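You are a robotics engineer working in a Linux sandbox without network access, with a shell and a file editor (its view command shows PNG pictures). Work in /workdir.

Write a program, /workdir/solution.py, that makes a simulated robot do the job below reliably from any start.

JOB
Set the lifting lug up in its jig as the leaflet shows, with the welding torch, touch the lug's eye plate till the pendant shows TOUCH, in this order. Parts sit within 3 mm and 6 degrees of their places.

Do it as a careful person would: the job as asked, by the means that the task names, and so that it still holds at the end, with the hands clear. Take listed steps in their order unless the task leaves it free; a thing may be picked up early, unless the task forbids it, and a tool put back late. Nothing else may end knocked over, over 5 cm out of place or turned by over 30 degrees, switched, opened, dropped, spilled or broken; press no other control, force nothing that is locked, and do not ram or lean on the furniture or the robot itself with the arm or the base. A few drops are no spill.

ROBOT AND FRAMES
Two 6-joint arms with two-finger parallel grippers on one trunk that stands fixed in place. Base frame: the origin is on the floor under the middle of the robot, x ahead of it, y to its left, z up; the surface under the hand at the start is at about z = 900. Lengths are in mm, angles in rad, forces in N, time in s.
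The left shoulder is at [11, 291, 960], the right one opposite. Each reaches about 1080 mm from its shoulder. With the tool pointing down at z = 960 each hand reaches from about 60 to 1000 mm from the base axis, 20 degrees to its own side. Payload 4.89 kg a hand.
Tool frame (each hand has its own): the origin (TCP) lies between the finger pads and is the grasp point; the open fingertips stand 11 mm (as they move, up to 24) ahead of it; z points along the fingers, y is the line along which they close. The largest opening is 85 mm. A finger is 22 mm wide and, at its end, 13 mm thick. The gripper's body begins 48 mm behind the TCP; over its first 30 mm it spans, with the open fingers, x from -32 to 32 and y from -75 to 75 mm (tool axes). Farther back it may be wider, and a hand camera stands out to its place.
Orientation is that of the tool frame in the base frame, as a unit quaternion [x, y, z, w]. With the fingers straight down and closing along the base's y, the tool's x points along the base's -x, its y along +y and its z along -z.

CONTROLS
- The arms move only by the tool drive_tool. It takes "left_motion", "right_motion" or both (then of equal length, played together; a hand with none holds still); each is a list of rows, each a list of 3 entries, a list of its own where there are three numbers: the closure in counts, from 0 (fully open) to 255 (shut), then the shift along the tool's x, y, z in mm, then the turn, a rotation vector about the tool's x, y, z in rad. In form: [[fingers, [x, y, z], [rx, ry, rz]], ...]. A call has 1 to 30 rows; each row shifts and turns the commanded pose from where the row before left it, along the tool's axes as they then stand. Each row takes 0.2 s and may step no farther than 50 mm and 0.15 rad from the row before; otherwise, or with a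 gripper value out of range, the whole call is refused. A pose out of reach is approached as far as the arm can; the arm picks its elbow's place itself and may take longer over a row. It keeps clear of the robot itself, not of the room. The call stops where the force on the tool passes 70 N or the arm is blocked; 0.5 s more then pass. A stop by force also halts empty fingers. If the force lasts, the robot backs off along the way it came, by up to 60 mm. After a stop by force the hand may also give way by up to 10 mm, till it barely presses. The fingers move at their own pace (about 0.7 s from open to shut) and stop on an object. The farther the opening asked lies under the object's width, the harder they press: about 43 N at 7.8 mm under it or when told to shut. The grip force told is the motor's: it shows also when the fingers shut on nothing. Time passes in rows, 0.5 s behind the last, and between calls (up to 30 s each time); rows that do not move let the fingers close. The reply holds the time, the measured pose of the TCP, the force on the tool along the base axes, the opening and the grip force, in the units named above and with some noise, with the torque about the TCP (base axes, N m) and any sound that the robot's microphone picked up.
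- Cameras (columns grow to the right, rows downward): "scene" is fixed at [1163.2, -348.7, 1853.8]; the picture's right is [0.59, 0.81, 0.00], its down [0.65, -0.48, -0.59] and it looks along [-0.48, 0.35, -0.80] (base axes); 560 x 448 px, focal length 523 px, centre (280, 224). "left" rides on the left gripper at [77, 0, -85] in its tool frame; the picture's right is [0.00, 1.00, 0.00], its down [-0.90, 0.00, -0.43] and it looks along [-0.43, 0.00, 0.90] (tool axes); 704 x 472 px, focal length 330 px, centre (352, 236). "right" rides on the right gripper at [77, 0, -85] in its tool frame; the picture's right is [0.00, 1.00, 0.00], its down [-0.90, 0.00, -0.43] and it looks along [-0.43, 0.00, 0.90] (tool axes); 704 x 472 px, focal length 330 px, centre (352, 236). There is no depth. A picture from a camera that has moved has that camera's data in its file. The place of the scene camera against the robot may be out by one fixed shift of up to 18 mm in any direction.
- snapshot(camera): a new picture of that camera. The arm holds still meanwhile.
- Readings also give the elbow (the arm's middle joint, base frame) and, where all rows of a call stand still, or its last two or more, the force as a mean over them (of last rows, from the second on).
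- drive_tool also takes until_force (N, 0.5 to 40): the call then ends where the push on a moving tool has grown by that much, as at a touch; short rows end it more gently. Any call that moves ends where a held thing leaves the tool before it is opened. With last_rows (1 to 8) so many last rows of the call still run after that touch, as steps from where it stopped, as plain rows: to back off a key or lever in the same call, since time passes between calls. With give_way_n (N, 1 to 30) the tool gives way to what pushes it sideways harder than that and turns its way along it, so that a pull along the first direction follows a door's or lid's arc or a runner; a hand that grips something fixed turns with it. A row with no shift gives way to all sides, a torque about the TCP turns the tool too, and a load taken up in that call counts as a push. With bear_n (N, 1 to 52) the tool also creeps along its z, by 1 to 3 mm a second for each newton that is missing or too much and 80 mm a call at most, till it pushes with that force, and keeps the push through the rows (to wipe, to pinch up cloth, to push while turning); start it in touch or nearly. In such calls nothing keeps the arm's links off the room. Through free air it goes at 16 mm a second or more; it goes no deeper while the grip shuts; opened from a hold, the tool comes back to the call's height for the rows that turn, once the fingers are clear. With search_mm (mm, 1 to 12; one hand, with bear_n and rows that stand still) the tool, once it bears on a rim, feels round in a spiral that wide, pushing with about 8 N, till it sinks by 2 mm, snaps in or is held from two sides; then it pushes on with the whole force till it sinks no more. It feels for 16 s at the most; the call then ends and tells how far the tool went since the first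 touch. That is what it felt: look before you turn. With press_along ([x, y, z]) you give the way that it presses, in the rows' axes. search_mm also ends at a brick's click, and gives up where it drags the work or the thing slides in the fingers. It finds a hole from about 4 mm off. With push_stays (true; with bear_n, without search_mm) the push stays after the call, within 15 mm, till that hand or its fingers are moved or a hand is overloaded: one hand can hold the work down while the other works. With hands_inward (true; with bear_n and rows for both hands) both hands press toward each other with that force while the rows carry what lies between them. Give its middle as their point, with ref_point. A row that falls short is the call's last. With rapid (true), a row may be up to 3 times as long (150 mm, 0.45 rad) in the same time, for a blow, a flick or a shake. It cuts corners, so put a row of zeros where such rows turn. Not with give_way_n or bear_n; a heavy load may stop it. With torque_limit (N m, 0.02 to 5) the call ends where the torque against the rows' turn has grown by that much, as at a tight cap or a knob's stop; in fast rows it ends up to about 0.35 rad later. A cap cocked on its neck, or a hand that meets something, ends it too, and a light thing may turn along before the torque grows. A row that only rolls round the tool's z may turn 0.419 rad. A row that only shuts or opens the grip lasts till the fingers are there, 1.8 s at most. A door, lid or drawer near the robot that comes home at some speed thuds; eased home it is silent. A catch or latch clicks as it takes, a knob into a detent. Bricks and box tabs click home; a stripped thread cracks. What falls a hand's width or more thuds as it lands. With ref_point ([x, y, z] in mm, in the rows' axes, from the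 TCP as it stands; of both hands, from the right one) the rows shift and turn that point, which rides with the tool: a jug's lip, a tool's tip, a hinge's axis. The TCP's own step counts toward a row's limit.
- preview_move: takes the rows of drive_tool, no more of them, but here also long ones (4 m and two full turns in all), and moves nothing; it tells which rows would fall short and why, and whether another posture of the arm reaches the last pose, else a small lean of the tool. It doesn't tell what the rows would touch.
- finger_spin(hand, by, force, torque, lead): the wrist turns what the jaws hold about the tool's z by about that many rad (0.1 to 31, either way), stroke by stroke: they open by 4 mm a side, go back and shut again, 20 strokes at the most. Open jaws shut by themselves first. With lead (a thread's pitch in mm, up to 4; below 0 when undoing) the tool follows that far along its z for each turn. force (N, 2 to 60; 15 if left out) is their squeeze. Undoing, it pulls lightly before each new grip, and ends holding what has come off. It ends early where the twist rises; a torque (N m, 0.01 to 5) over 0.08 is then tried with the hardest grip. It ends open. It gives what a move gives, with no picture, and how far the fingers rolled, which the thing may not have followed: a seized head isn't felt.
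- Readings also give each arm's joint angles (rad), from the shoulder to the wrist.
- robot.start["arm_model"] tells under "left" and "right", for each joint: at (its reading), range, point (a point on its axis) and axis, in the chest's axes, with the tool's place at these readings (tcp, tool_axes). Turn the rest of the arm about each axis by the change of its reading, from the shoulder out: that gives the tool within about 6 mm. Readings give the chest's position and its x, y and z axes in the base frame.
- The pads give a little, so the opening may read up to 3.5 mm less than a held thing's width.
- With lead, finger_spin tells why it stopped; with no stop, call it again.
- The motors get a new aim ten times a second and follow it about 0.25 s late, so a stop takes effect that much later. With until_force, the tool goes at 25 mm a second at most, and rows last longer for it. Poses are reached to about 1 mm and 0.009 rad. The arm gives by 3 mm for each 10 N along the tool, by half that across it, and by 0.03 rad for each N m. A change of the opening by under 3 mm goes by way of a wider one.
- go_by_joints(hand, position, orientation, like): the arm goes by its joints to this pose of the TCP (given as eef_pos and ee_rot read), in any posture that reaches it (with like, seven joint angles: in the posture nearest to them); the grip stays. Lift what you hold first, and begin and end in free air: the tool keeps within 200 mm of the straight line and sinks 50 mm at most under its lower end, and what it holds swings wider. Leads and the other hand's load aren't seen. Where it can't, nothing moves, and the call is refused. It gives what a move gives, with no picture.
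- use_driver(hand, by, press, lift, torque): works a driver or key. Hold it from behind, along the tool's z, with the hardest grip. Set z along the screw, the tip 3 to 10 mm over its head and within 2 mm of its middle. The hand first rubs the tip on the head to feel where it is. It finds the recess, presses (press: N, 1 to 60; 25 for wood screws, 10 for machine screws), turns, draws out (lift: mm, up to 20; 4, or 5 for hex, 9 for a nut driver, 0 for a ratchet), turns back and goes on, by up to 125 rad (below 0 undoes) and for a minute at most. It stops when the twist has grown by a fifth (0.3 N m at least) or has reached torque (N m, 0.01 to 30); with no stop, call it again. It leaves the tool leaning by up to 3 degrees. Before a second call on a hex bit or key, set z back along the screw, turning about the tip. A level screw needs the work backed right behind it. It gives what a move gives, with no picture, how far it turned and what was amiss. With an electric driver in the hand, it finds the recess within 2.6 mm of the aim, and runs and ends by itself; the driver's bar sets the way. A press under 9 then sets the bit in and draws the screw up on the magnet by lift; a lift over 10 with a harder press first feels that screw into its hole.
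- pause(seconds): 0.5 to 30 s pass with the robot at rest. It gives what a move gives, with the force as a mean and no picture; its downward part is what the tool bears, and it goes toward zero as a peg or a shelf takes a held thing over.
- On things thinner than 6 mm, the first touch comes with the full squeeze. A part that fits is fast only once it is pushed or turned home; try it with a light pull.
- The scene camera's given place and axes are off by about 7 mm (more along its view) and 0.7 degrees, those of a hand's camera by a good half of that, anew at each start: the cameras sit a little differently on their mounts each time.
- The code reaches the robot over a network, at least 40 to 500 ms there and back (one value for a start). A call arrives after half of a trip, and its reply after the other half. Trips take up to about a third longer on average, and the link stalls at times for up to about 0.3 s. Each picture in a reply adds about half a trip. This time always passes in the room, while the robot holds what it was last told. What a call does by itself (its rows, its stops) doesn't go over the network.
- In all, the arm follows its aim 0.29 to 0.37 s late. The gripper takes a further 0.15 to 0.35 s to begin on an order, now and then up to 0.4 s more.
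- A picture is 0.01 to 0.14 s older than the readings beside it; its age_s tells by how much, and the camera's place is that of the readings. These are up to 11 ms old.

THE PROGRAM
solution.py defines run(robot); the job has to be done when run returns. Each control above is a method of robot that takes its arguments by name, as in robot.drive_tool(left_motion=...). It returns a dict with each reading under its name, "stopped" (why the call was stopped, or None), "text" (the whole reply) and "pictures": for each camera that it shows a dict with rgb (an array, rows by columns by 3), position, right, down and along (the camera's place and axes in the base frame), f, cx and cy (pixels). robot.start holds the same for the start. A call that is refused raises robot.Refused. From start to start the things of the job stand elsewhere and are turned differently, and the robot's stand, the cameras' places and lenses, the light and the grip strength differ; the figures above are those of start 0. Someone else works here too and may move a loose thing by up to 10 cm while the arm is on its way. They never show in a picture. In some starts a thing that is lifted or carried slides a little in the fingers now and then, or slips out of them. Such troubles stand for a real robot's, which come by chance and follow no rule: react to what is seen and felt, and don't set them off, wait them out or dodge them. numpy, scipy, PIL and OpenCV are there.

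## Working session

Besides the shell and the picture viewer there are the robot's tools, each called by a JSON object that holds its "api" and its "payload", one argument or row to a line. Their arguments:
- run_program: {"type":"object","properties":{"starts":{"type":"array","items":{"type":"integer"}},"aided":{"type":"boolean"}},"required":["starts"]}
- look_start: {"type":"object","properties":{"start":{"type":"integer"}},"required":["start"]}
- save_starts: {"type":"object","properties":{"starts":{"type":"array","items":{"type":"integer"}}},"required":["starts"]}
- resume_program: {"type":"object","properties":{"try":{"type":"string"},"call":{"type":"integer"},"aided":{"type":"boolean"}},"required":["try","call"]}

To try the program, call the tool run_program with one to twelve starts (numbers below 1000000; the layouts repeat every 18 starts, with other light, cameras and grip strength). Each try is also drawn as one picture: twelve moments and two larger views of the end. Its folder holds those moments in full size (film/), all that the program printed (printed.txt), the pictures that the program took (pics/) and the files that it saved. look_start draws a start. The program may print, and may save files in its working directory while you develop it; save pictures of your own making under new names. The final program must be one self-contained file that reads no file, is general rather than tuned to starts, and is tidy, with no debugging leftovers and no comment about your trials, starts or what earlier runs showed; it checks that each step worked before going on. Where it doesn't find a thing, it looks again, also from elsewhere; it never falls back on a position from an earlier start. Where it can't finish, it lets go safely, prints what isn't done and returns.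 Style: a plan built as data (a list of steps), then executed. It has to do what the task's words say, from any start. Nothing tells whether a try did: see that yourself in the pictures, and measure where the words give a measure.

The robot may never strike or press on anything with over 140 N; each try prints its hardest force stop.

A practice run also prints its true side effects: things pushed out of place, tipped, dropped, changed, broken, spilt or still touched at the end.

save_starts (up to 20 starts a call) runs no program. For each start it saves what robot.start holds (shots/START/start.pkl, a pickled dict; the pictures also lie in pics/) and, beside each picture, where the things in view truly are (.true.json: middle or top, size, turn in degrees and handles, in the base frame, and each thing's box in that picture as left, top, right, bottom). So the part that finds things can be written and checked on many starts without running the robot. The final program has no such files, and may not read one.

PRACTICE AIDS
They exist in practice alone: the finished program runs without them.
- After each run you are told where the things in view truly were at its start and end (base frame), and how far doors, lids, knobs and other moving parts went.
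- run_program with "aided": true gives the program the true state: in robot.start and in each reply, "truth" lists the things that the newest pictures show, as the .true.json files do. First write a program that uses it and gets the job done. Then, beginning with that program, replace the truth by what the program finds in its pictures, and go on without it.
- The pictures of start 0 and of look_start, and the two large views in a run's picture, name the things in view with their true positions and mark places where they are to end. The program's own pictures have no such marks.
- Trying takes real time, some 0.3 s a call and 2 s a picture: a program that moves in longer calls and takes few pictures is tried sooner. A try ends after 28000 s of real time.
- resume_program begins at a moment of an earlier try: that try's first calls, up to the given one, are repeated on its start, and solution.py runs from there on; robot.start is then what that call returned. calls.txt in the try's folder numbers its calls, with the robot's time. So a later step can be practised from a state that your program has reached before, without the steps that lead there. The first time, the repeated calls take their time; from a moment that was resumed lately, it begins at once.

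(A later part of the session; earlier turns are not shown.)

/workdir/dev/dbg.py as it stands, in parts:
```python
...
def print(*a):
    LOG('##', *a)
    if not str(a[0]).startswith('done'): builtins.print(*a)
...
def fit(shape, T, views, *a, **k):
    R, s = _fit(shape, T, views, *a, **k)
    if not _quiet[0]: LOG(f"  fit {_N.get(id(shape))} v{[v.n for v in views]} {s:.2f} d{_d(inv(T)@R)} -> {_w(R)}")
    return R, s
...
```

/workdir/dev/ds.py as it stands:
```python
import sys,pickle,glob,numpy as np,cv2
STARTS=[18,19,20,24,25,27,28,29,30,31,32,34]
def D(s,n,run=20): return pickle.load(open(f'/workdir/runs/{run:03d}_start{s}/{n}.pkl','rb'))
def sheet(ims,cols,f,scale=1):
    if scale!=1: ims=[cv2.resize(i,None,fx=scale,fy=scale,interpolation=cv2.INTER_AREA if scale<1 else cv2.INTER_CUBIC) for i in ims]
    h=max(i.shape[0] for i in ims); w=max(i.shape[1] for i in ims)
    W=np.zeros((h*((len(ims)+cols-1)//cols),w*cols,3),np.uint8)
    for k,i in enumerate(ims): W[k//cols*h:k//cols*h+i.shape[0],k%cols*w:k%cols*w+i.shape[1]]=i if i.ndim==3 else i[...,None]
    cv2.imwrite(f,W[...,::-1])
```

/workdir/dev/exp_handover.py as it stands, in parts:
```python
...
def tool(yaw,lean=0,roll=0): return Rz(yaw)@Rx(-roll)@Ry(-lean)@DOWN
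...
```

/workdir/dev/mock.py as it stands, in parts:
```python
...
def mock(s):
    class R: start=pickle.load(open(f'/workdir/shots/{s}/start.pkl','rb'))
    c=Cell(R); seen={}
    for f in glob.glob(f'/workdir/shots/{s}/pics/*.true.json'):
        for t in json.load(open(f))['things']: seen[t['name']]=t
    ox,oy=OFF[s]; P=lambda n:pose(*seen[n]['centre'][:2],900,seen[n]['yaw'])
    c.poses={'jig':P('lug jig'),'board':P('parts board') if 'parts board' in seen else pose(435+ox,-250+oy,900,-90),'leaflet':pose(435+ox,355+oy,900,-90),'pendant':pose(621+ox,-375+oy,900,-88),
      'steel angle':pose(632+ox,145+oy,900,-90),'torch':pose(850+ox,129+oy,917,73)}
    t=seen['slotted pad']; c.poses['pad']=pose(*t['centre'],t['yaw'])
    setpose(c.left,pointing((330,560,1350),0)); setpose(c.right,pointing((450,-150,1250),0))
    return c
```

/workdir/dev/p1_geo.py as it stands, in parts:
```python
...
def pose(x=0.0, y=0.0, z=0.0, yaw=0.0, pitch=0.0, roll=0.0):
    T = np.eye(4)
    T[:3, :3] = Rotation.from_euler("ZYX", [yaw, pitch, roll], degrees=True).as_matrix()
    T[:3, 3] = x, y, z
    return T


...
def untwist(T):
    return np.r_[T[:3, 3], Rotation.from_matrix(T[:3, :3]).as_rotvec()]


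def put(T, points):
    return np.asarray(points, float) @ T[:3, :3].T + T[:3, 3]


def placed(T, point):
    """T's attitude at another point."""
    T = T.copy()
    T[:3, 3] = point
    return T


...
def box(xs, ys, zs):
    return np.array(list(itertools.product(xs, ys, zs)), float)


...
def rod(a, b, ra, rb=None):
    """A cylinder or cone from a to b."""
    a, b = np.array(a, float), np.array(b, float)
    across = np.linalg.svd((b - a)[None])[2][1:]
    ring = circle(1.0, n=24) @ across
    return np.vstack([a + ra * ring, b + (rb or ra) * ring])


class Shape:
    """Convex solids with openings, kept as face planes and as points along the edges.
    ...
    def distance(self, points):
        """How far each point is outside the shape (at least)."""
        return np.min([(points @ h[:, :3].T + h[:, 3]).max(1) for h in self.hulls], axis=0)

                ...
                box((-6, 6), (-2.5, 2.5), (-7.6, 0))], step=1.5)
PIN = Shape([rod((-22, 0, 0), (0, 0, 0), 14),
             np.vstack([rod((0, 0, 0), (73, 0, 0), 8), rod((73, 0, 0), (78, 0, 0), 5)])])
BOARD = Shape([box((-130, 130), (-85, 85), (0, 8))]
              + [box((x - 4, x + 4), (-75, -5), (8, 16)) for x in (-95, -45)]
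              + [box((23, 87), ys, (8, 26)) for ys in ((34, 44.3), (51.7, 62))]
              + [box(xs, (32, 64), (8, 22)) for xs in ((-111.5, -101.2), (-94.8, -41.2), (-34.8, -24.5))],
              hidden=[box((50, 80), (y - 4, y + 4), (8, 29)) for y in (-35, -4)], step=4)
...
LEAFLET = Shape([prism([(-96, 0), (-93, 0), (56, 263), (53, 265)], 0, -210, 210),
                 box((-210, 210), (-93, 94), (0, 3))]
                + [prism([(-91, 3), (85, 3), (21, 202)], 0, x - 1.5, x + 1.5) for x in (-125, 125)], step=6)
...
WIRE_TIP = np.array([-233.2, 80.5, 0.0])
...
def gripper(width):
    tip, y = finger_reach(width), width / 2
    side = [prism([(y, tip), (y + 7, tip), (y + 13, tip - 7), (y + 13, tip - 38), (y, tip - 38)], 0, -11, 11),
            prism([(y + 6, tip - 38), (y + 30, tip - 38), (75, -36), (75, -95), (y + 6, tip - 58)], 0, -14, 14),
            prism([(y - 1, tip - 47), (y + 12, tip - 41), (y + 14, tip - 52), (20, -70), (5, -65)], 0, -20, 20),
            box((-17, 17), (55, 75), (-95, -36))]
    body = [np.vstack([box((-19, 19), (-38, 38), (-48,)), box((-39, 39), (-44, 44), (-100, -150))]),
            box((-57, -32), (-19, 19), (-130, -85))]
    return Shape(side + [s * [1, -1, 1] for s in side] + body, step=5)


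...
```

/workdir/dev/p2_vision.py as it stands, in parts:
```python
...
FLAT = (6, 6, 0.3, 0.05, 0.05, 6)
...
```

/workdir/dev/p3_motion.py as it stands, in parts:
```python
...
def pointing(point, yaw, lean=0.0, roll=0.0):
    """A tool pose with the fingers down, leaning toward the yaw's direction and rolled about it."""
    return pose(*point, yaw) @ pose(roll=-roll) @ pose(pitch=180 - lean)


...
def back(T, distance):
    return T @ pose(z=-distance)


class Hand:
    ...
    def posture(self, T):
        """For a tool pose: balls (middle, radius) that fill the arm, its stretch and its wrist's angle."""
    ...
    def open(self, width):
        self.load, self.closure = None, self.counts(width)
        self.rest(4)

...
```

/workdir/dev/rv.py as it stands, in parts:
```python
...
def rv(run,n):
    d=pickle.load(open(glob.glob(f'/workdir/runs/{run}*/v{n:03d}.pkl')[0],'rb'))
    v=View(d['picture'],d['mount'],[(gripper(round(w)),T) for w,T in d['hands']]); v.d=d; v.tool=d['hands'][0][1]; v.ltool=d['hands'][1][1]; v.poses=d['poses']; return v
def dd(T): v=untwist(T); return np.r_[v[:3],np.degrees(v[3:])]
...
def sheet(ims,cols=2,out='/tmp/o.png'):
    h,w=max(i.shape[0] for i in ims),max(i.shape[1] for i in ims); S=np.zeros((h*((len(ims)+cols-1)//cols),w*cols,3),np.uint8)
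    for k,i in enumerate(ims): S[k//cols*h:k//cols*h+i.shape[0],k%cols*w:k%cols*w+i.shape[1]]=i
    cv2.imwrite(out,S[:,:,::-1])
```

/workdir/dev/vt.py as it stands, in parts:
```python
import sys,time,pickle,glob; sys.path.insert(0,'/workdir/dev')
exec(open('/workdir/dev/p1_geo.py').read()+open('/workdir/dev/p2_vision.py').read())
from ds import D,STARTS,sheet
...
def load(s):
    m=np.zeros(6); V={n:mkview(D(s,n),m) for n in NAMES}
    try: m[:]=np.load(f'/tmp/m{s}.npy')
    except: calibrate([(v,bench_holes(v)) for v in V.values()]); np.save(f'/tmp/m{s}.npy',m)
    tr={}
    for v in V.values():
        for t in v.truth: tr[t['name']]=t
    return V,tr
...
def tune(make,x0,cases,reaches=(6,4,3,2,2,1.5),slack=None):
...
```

View /tmp/o.png

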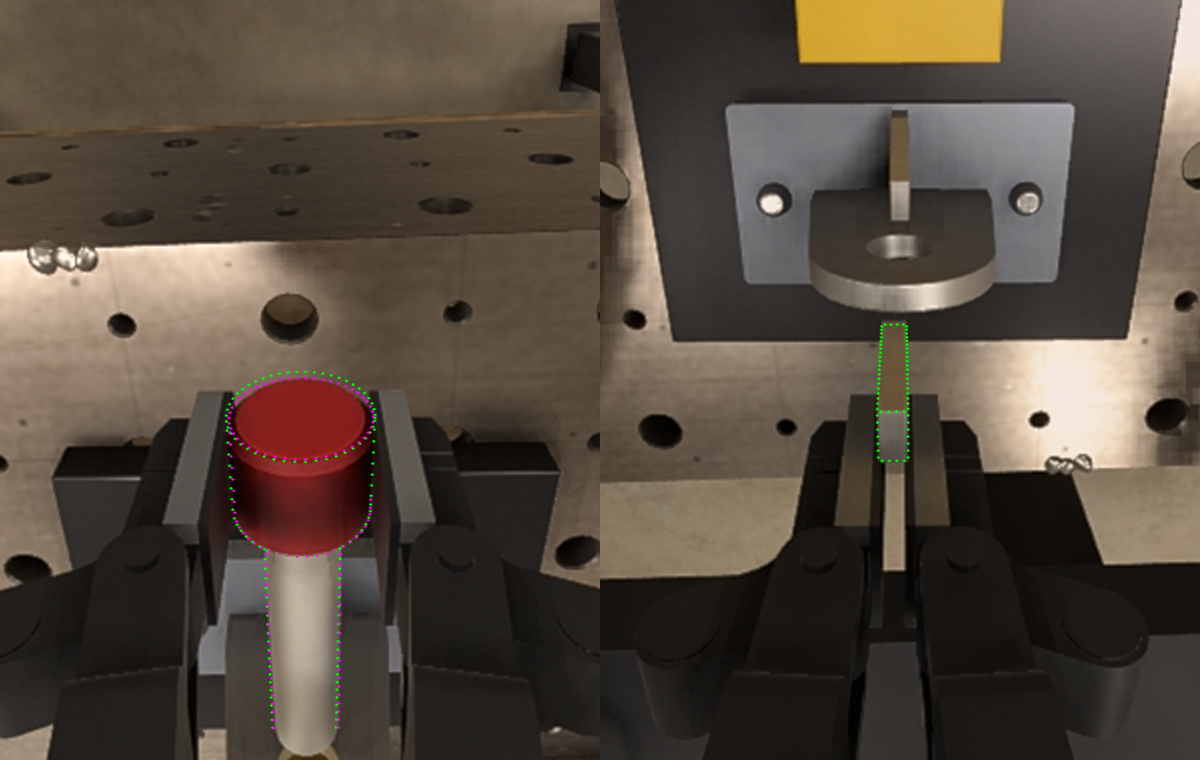

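```bash
cd /workdir; cat > /tmp/a.py <<'E'
exec(open('/workdir/dev/vt.py').read())
def mk(x):
    hl,c,L,tc,tr,hr=x
    return Shape([np.vstack([rod((-hl,0,0),(-hl+c,0,0),hr-c,hr),rod((-hl+c,0,0),(0,0,0),hr)]),np.vstack([rod((0,0,0),(L-tc,0,0),8),rod((L-tc,0,0),(L,0,0),8,tr)])])
cases=[]
for s in STARTS:
    V,tr=load(s); t=tr['parts board']; B=pose(*t['centre'][:2],900,t['yaw'])
    vs=[V[n] for n in ('b1','p1','p2')]
    B,_=fit(BOARD,B,vs,FLAT); cases.append((B@pose(65,-52,30,90),vs))
x=tune(mk,[22.01,2,78,5,5,14],cases,(4,3,2,2,1.5),(3,1,.5,0,.1,1)); print(x)
sh=mk(x)
for T,vs in cases[:6]:
    R,s=fit(sh,T,vs,(5,1,1,0,2,2)); d=untwist(inv(T)@R); print(d[:3],np.degrees(d[3:]),round(s,2))
E
python3 /tmp/a.py; ls runs/019_start3 runs/018_start3
```

```text
[21.7   1.93 78.05  3.99  5.62 13.85]
[-0.43  0.54  0.34] [-0.   -0.   -0.01] 0.84
[-0.35  0.86  0.62] [-0.   -0.27  0.14] 0.79
[-0.49  0.82  0.4 ] [ 0.    0.04 -0.06] 0.83
[-0.38  0.74  0.24] [ 0.    0.03 -0.02] 0.83
[-0.42  0.63  0.33] [ 0.    0.19 -0.08] 0.85
[-0.5   1.03  0.62] [ 0.    0.07 -0.2 ] 0.83
runs/018_start3:
calls.txt
film
film.png
h0.pkl
h0.png
h1.pkl
h1.png
h2.pkl
h2.png
l0.pkl
l0.png
l1.pkl
l1.png
l2.pkl
l2.png
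pics
printed.txt
s0.pkl
s0.png
s1.pkl
s1.png
s2.pkl
s2.png
solution.py

runs/019_start3:
a0.pkl
a0.png
b0.pkl
b0.png
calls.txt
film
film.png
h0.pkl
h0.png
pics
printed.txt
sa0.pkl
sa0.png
sa2.pkl
sa2.png
sa3.pkl
sa3.png
sb0.pkl
sb0.png
sb2.pkl
sb2.png
sb3.pkl
sb3.png
sb4.pkl
sb4.png
solution.py
```

```bash
cd /workdir; tail -25 runs/019_start3/solution.py; cat runs/019_start3/printed.txt | cut -c1-200 | head -40; cat > /tmp/a.py <<'E'
exec(open('/workdir/dev/rv.py').read())
ims=[]
for n in ('a0','b0','h0'):
    ims.append(cv2.imread(f'/workdir/runs/019_start3/{n}.png')[:,:,::-1])
ims.append(cv2.imread('/workdir/runs/018_start3/h2.png')[:,:,::-1])
sheet(ims)
E
python3 /tmp/a.py
```

```text
        pickle.dump(d,open(name+'.pkl','wb')); cv2.imwrite(name+'.png',d['rgb'][:,:,::-1])
        return d
    def look(s,target,dist,yaw=0,pitch=0,name=None,h='right'):
        R=Rz(yaw)@Ry(-pitch)@DOWN
        c=np.array(target)-dist*R@np.array([-0.43,0,0.903])
        s.move(c-R@CAM,R,h)
        if name: return s.snap(name,h)
def tool(yaw,lean=0,roll=0): return Rz(yaw)@Rx(-roll)@Ry(-lean)@DOWN
def T(d,n='welding torch'):
    t=[t for t in d['truth'] if t['name']==n]
    print('   ',n,[(x['centre'],x['yaw'],x['tilt'],x.get('handles'),x['foot_top_z']) for x in t]); return t[0] if t else None
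def run(robot):
    h=H(robot); h.grip['left']=255; L=dict(h='left')
    h.look([526,114,975],190,85,30)
    h.by([-17,9,-30],step=8,still=3,tag='go',**L); T(h.snap('h0'),'torch nozzle')
    def touch(n):
        for i in range(2):
            r=h.by([0,0,-25],step=1.2,still=0,until_force=2,tag='touch',**L); print(r.get('sound'))
            d=h.snap(f'{n}{i}'); t=T(d,'torch nozzle'); h.snap(f's{n}{i}','scene')
            if t and t['centre'][2]<1011: break
        r=robot.pause(seconds=2); print(r.get('sound'),r['left_mean force']); h.snap(f's{n}2','scene')
    touch('a')
    h.by([0,0,12],step=5,tag='up',**L); h.snap('sa3','scene'); h.by([13,0,0],step=5,still=3,tag='back',**L)
    touch('b')
    h.by([0,0,15],step=5,tag='up',**L); h.snap('sb3','scene'); robot.pause(seconds=8); h.snap('sb4','scene')
go [ 763.9  194.1 1048.8] e [ 1.  -0.3  2.2] [-0.06 -0.18 -0.21] F [3.94, 1.37, -9.38] M [0.23, 0.42, 0.48] w 35.1 38.8  
    torch nozzle [([545.0, 113.0, 1026.0], 76.0, 104, None, [1006.0, 1047.0])]
touch [ 764.4  193.3 1025.4] e [ 1.5 -1.1  3.8] [-0.21  0.46  0.87] F [3.1, 0.8, -7.7] M [0.14, 0.36, 0.61] w 35.1 38.6 stopped in row 21 (left hand): the force on the tool changed by as much as was a
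None
    torch nozzle [([546.0, 111.0, 1008.0], 77.0, 102, None, [988.0, 1028.0])]
None [3.39, 1.0, -6.96]
up [ 765.   193.6 1037.2] e [ 0.6  0.3 -0.2] [ 0.09 -0.94 -0.68] F [3.73, 1.69, -9.14] M [0.19, 0.29, 0.6] w 35.1 38.7  
back [ 777.6  193.2 1038.4] e [ 0.2 -0.1  1. ] [ 0.09 -0.94 -0.68] F [2.96, 1.51, -9.45] M [0.22, 0.34, 0.62] w 35.1 39.2  
touch [ 776.9  193.2 1020.9] e [-0.5 -0.1  8.5] [ 0.02 -0.89 -0.18] F [3.6, 1.4, -9.3] M [0.23, 0.28, 0.57] w 35.1 38.8 stopped in row 21 (left hand): the force on the tool changed by as much as was a
None
    torch nozzle [([558.0, 112.0, 1001.0], 77.0, 103, None, [981.0, 1022.0])]
None [3.01, 1.65, -9.01]
up [ 778.1  191.8 1031.2] e [ 1.2 -1.4 -4.7] [ 0.12  0.19 -0.52] F [3.45, 1.72, -9.07] M [0.2, 0.37, 0.62] w 35.1 38.8  
```

View /tmp/o.png

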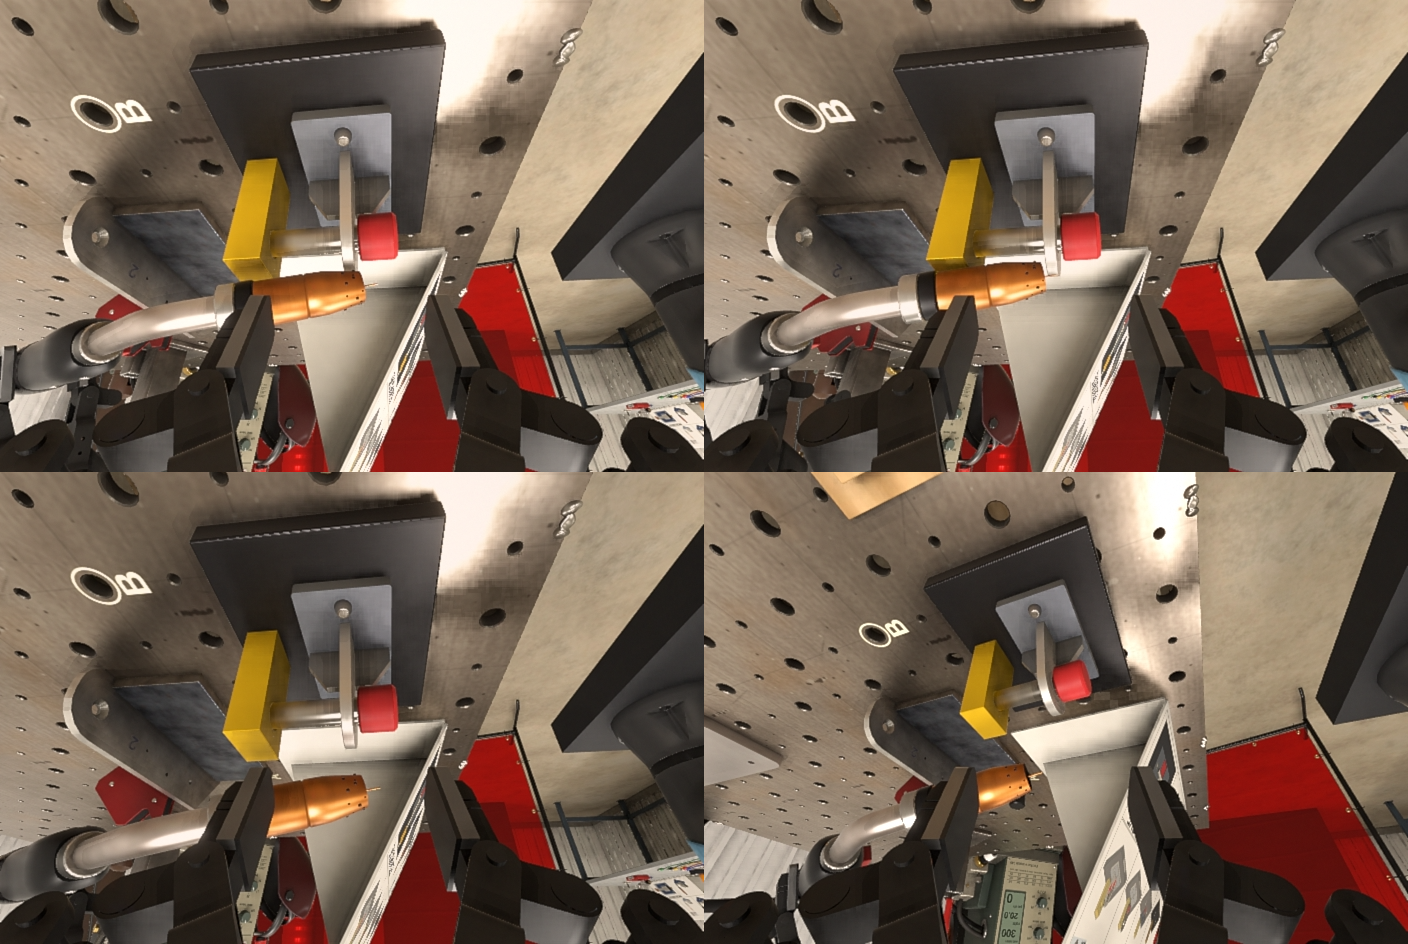

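```bash
cd /workdir; python3 - <<'E'
import re
p='dev/p1_geo.py'; s=open(p).read()
s=s.replace('''PIN = Shape([rod((-22, 0, 0), (0, 0, 0), 14),
             np.vstack([rod((0, 0, 0), (73, 0, 0), 8), rod((73, 0, 0), (78, 0, 0), 5)])])''','''PIN = Shape([np.vstack([rod((-21.8, 0, 0), (-19.8, 0, 0), 12, 14), rod((-19.8, 0, 0), (0, 0, 0), 14)]),
             np.vstack([rod((0, 0, 0), (74, 0, 0), 8), rod((74, 0, 0), (78, 0, 0), 8, 5.6)])])''')
s=s.replace("box((-19, 19), (-38, 38), (-48,))","box((-14, 14), (-38, 38), (-48,))")
open(p,'w').write(s)
E
cat > /tmp/a.py <<'E'
exec(open('/workdir/dev/rv.py').read())
v=rv('022',33); T=v.tool@v.d['load'][0][1]
for pert in (pose(),pose(2,0,-2),pose(pitch=4),pose(pitch=-4)):
    R,s=fit(PIN,T@pert,[v],(3,.5,3,.0,5,.5),reaches=(10,8,6,4,3,2,2,1.5)); print(dd(inv(T)@R),s)
exec(open('/workdir/dev/mock.py').read())
names=['leaflet','jig','steel angle']
for lean,beta,u in ((5,10,25),(5,20,25),(10,10,25),(5,10,10),(0,20,10),(0,10,10)):
  G=back(pointing((u,0,0),0,lean,-beta),5)
  for yaw,pitch,roll in ((30,0,32),(30,0,22),(20,0,32),(40,0,32),(30,-10,32),(30,8,32)):
    out=[]
    for s in (0,1,2,6,13):
        c=mock(s); tip=put(c.poses['jig'],(0,-10,94)); A=pose(0,0,0,yaw,pitch,-roll); T=placed(A,tip-A[:3,:3]@WIRE_TIP); L=T@G
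        b,st,ang=c.left.posture(L); Lf=c.poses['leaflet']
        g=LEAFLET.distance(put(inv(Lf),b[:,:3]))-b[:,3]
        out.append(f"{st:.0f}/{g.min():.0f}#{g.argmin()}/{len(b)}")
    print((lean,beta,u),(yaw,pitch,roll),*out)
E
python3 /tmp/a.py
```

```text
[-0.24  0.11  0.72  0.    1.2   0.32] 0.8065560536243273
[-0.12  0.11  0.59  0.    1.17  0.32] 0.8084240075856914
[-0.27  0.11  0.76  0.01  1.22  0.32] 0.8043551736786531
[-0.23  0.11  0.71 -0.01  1.2   0.33] 0.8054465431515009
(5, 10, 25) (30, 0, 32) 577/15#44/55 678/15#35/55 705/12#34/55 651/19#34/55 511/7#44/55
(5, 10, 25) (30, 0, 22) 616/31#33/55 710/19#34/55 741/14#32/54 682/24#33/55 545/16#44/55
(5, 10, 25) (20, 0, 32) 609/28#33/55 706/15#34/55 736/13#33/55 677/23#33/55 539/10#43/54
(5, 10, 25) (40, 0, 32) 543/-2#44/55 647/-1#44/55 671/-2#44/55 621/17#44/55 480/8#45/55
(5, 10, 25) (30, -10, 32) 570/14#43/54 659/16#44/55 690/14#44/55 631/30#43/54 500/25#38/55
(5, 10, 25) (30, 8, 32) 582/11#44/55 691/1#33/54 714/3#34/55 664/12#33/55 518/-7#44/55
(5, 20, 25) (30, 0, 32) 617/29#33/55 711/23#34/55 741/23#33/55 683/33#33/55 547/25#44/55
(5, 20, 25) (30, 0, 22) 655/35#31/54 744/20#33/55 778/14#31/54 714/30#32/55 581/32#34/55
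(5, 20, 25) (20, 0, 32) 645/30#31/54 735/24#33/55 768/23#32/55 705/34#33/55 572/37#34/54
(5, 20, 25) (40, 0, 32) 585/34#44/55 684/22#34/54 711/25#34/55 657/31#33/54 520/21#43/54
(5, 20, 25) (30, -10, 32) 608/39#34/55 692/40#35/55 726/36#35/55 662/37#35/55 536/31#40/55
(5, 20, 25) (30, 8, 32) 622/35#32/55 725/11#33/55 752/14#32/55 697/22#32/55 555/24#43/54
(10, 10, 25) (30, 0, 32) 565/-1#44/55 662/-1#44/55 692/-1#44/55 634/15#34/54 496/-3#39/54
(10, 10, 25) (30, 0, 22) 603/22#44/55 695/19#34/55 727/16#34/55 665/25#34/55 530/16#41/54
(10, 10, 25) (20, 0, 32) 595/12#44/55 688/12#44/55 720/10#34/55 659/20#34/55 522/8#42/55
(10, 10, 25) (40, 0, 32) 534/-4#44/55 634/0#44/55 660/-3#43/54 607/1#44/55 467/12#46/55
(10, 10, 25) (30, -10, 32) 558/14#43/55 644/12#43/55 678/13#43/55 615/11#44/55 485/26#46/55
(10, 10, 25) (30, 8, 32) 570/-4#43/54 675/-3#34/54 701/-7#34/55 648/4#34/55 503/-17#43/54
(5, 10, 10) (30, 0, 32) 570/8#44/55 668/10#44/55 696/8#44/55 640/23#35/55 502/4#42/55
(5, 10, 10) (30, 0, 22) 608/25#33/55 701/21#34/55 733/23#34/55 671/30#34/55 536/20#43/54
(5, 10, 10) (20, 0, 32) 600/22#44/55 694/22#34/55 725/17#34/55 665/25#34/55 529/14#44/55
(5, 10, 10) (40, 0, 32) 537/-2#44/55 638/4#44/55 664/-0#44/55 612/10#44/55 473/18#44/54
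(5, 10, 10) (30, -10, 32) 562/19#44/55 649/21#42/54 681/21#44/55 620/21#44/55 491/32#38/55
(5, 10, 10) (30, 8, 32) 575/5#44/55 681/5#34/54 706/-0#34/55 654/11#33/54 510/-13#44/55
(0, 20, 10) (30, 0, 32) 622/33#33/55 718/23#34/55 747/25#33/55 690/33#33/55 554/33#35/55
(0, 20, 10) (30, 0, 22) 661/39#32/55 751/25#33/55 784/16#32/55 721/28#32/55 588/31#34/55
(0, 20, 10) (20, 0, 32) 652/31#32/55 742/26#32/54 775/21#32/55 713/36#32/55 579/39#34/55
(0, 20, 10) (40, 0, 32) 590/42#44/55 690/22#35/55 715/29#34/55 663/32#33/54 526/22#44/55
(0, 20, 10) (30, -10, 32) 614/40#34/55 698/41#34/54 731/40#35/55 669/41#34/54 542/32#40/55
(0, 20, 10) (30, 8, 32) 628/40#31/54 732/16#33/55 758/12#32/55 705/23#32/55 562/26#33/54
(0, 10, 10) (30, 0, 32) 582/24#43/54 684/20#34/54 709/16#34/55 657/22#34/55 517/9#43/54
(0, 10, 10) (30, 0, 22) 621/35#33/55 717/24#34/55 746/16#33/55 688/24#32/54 552/23#34/54
(0, 10, 10) (20, 0, 32) 615/32#33/55 712/21#34/55 741/15#33/55 684/25#33/55 547/21#44/55
(0, 10, 10) (40, 0, 32) 547/5#44/55 652/8#44/55 674/6#44/55 627/20#35/55 486/9#45/55
(0, 10, 10) (30, -10, 32) 574/20#44/55 665/23#44/55 695/22#43/54 637/36#34/54 506/28#38/55
(0, 10, 10) (30, 8, 32) 587/19#44/55 697/6#34/55 720/6#33/55 672/13#32/54 525/3#44/55
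```

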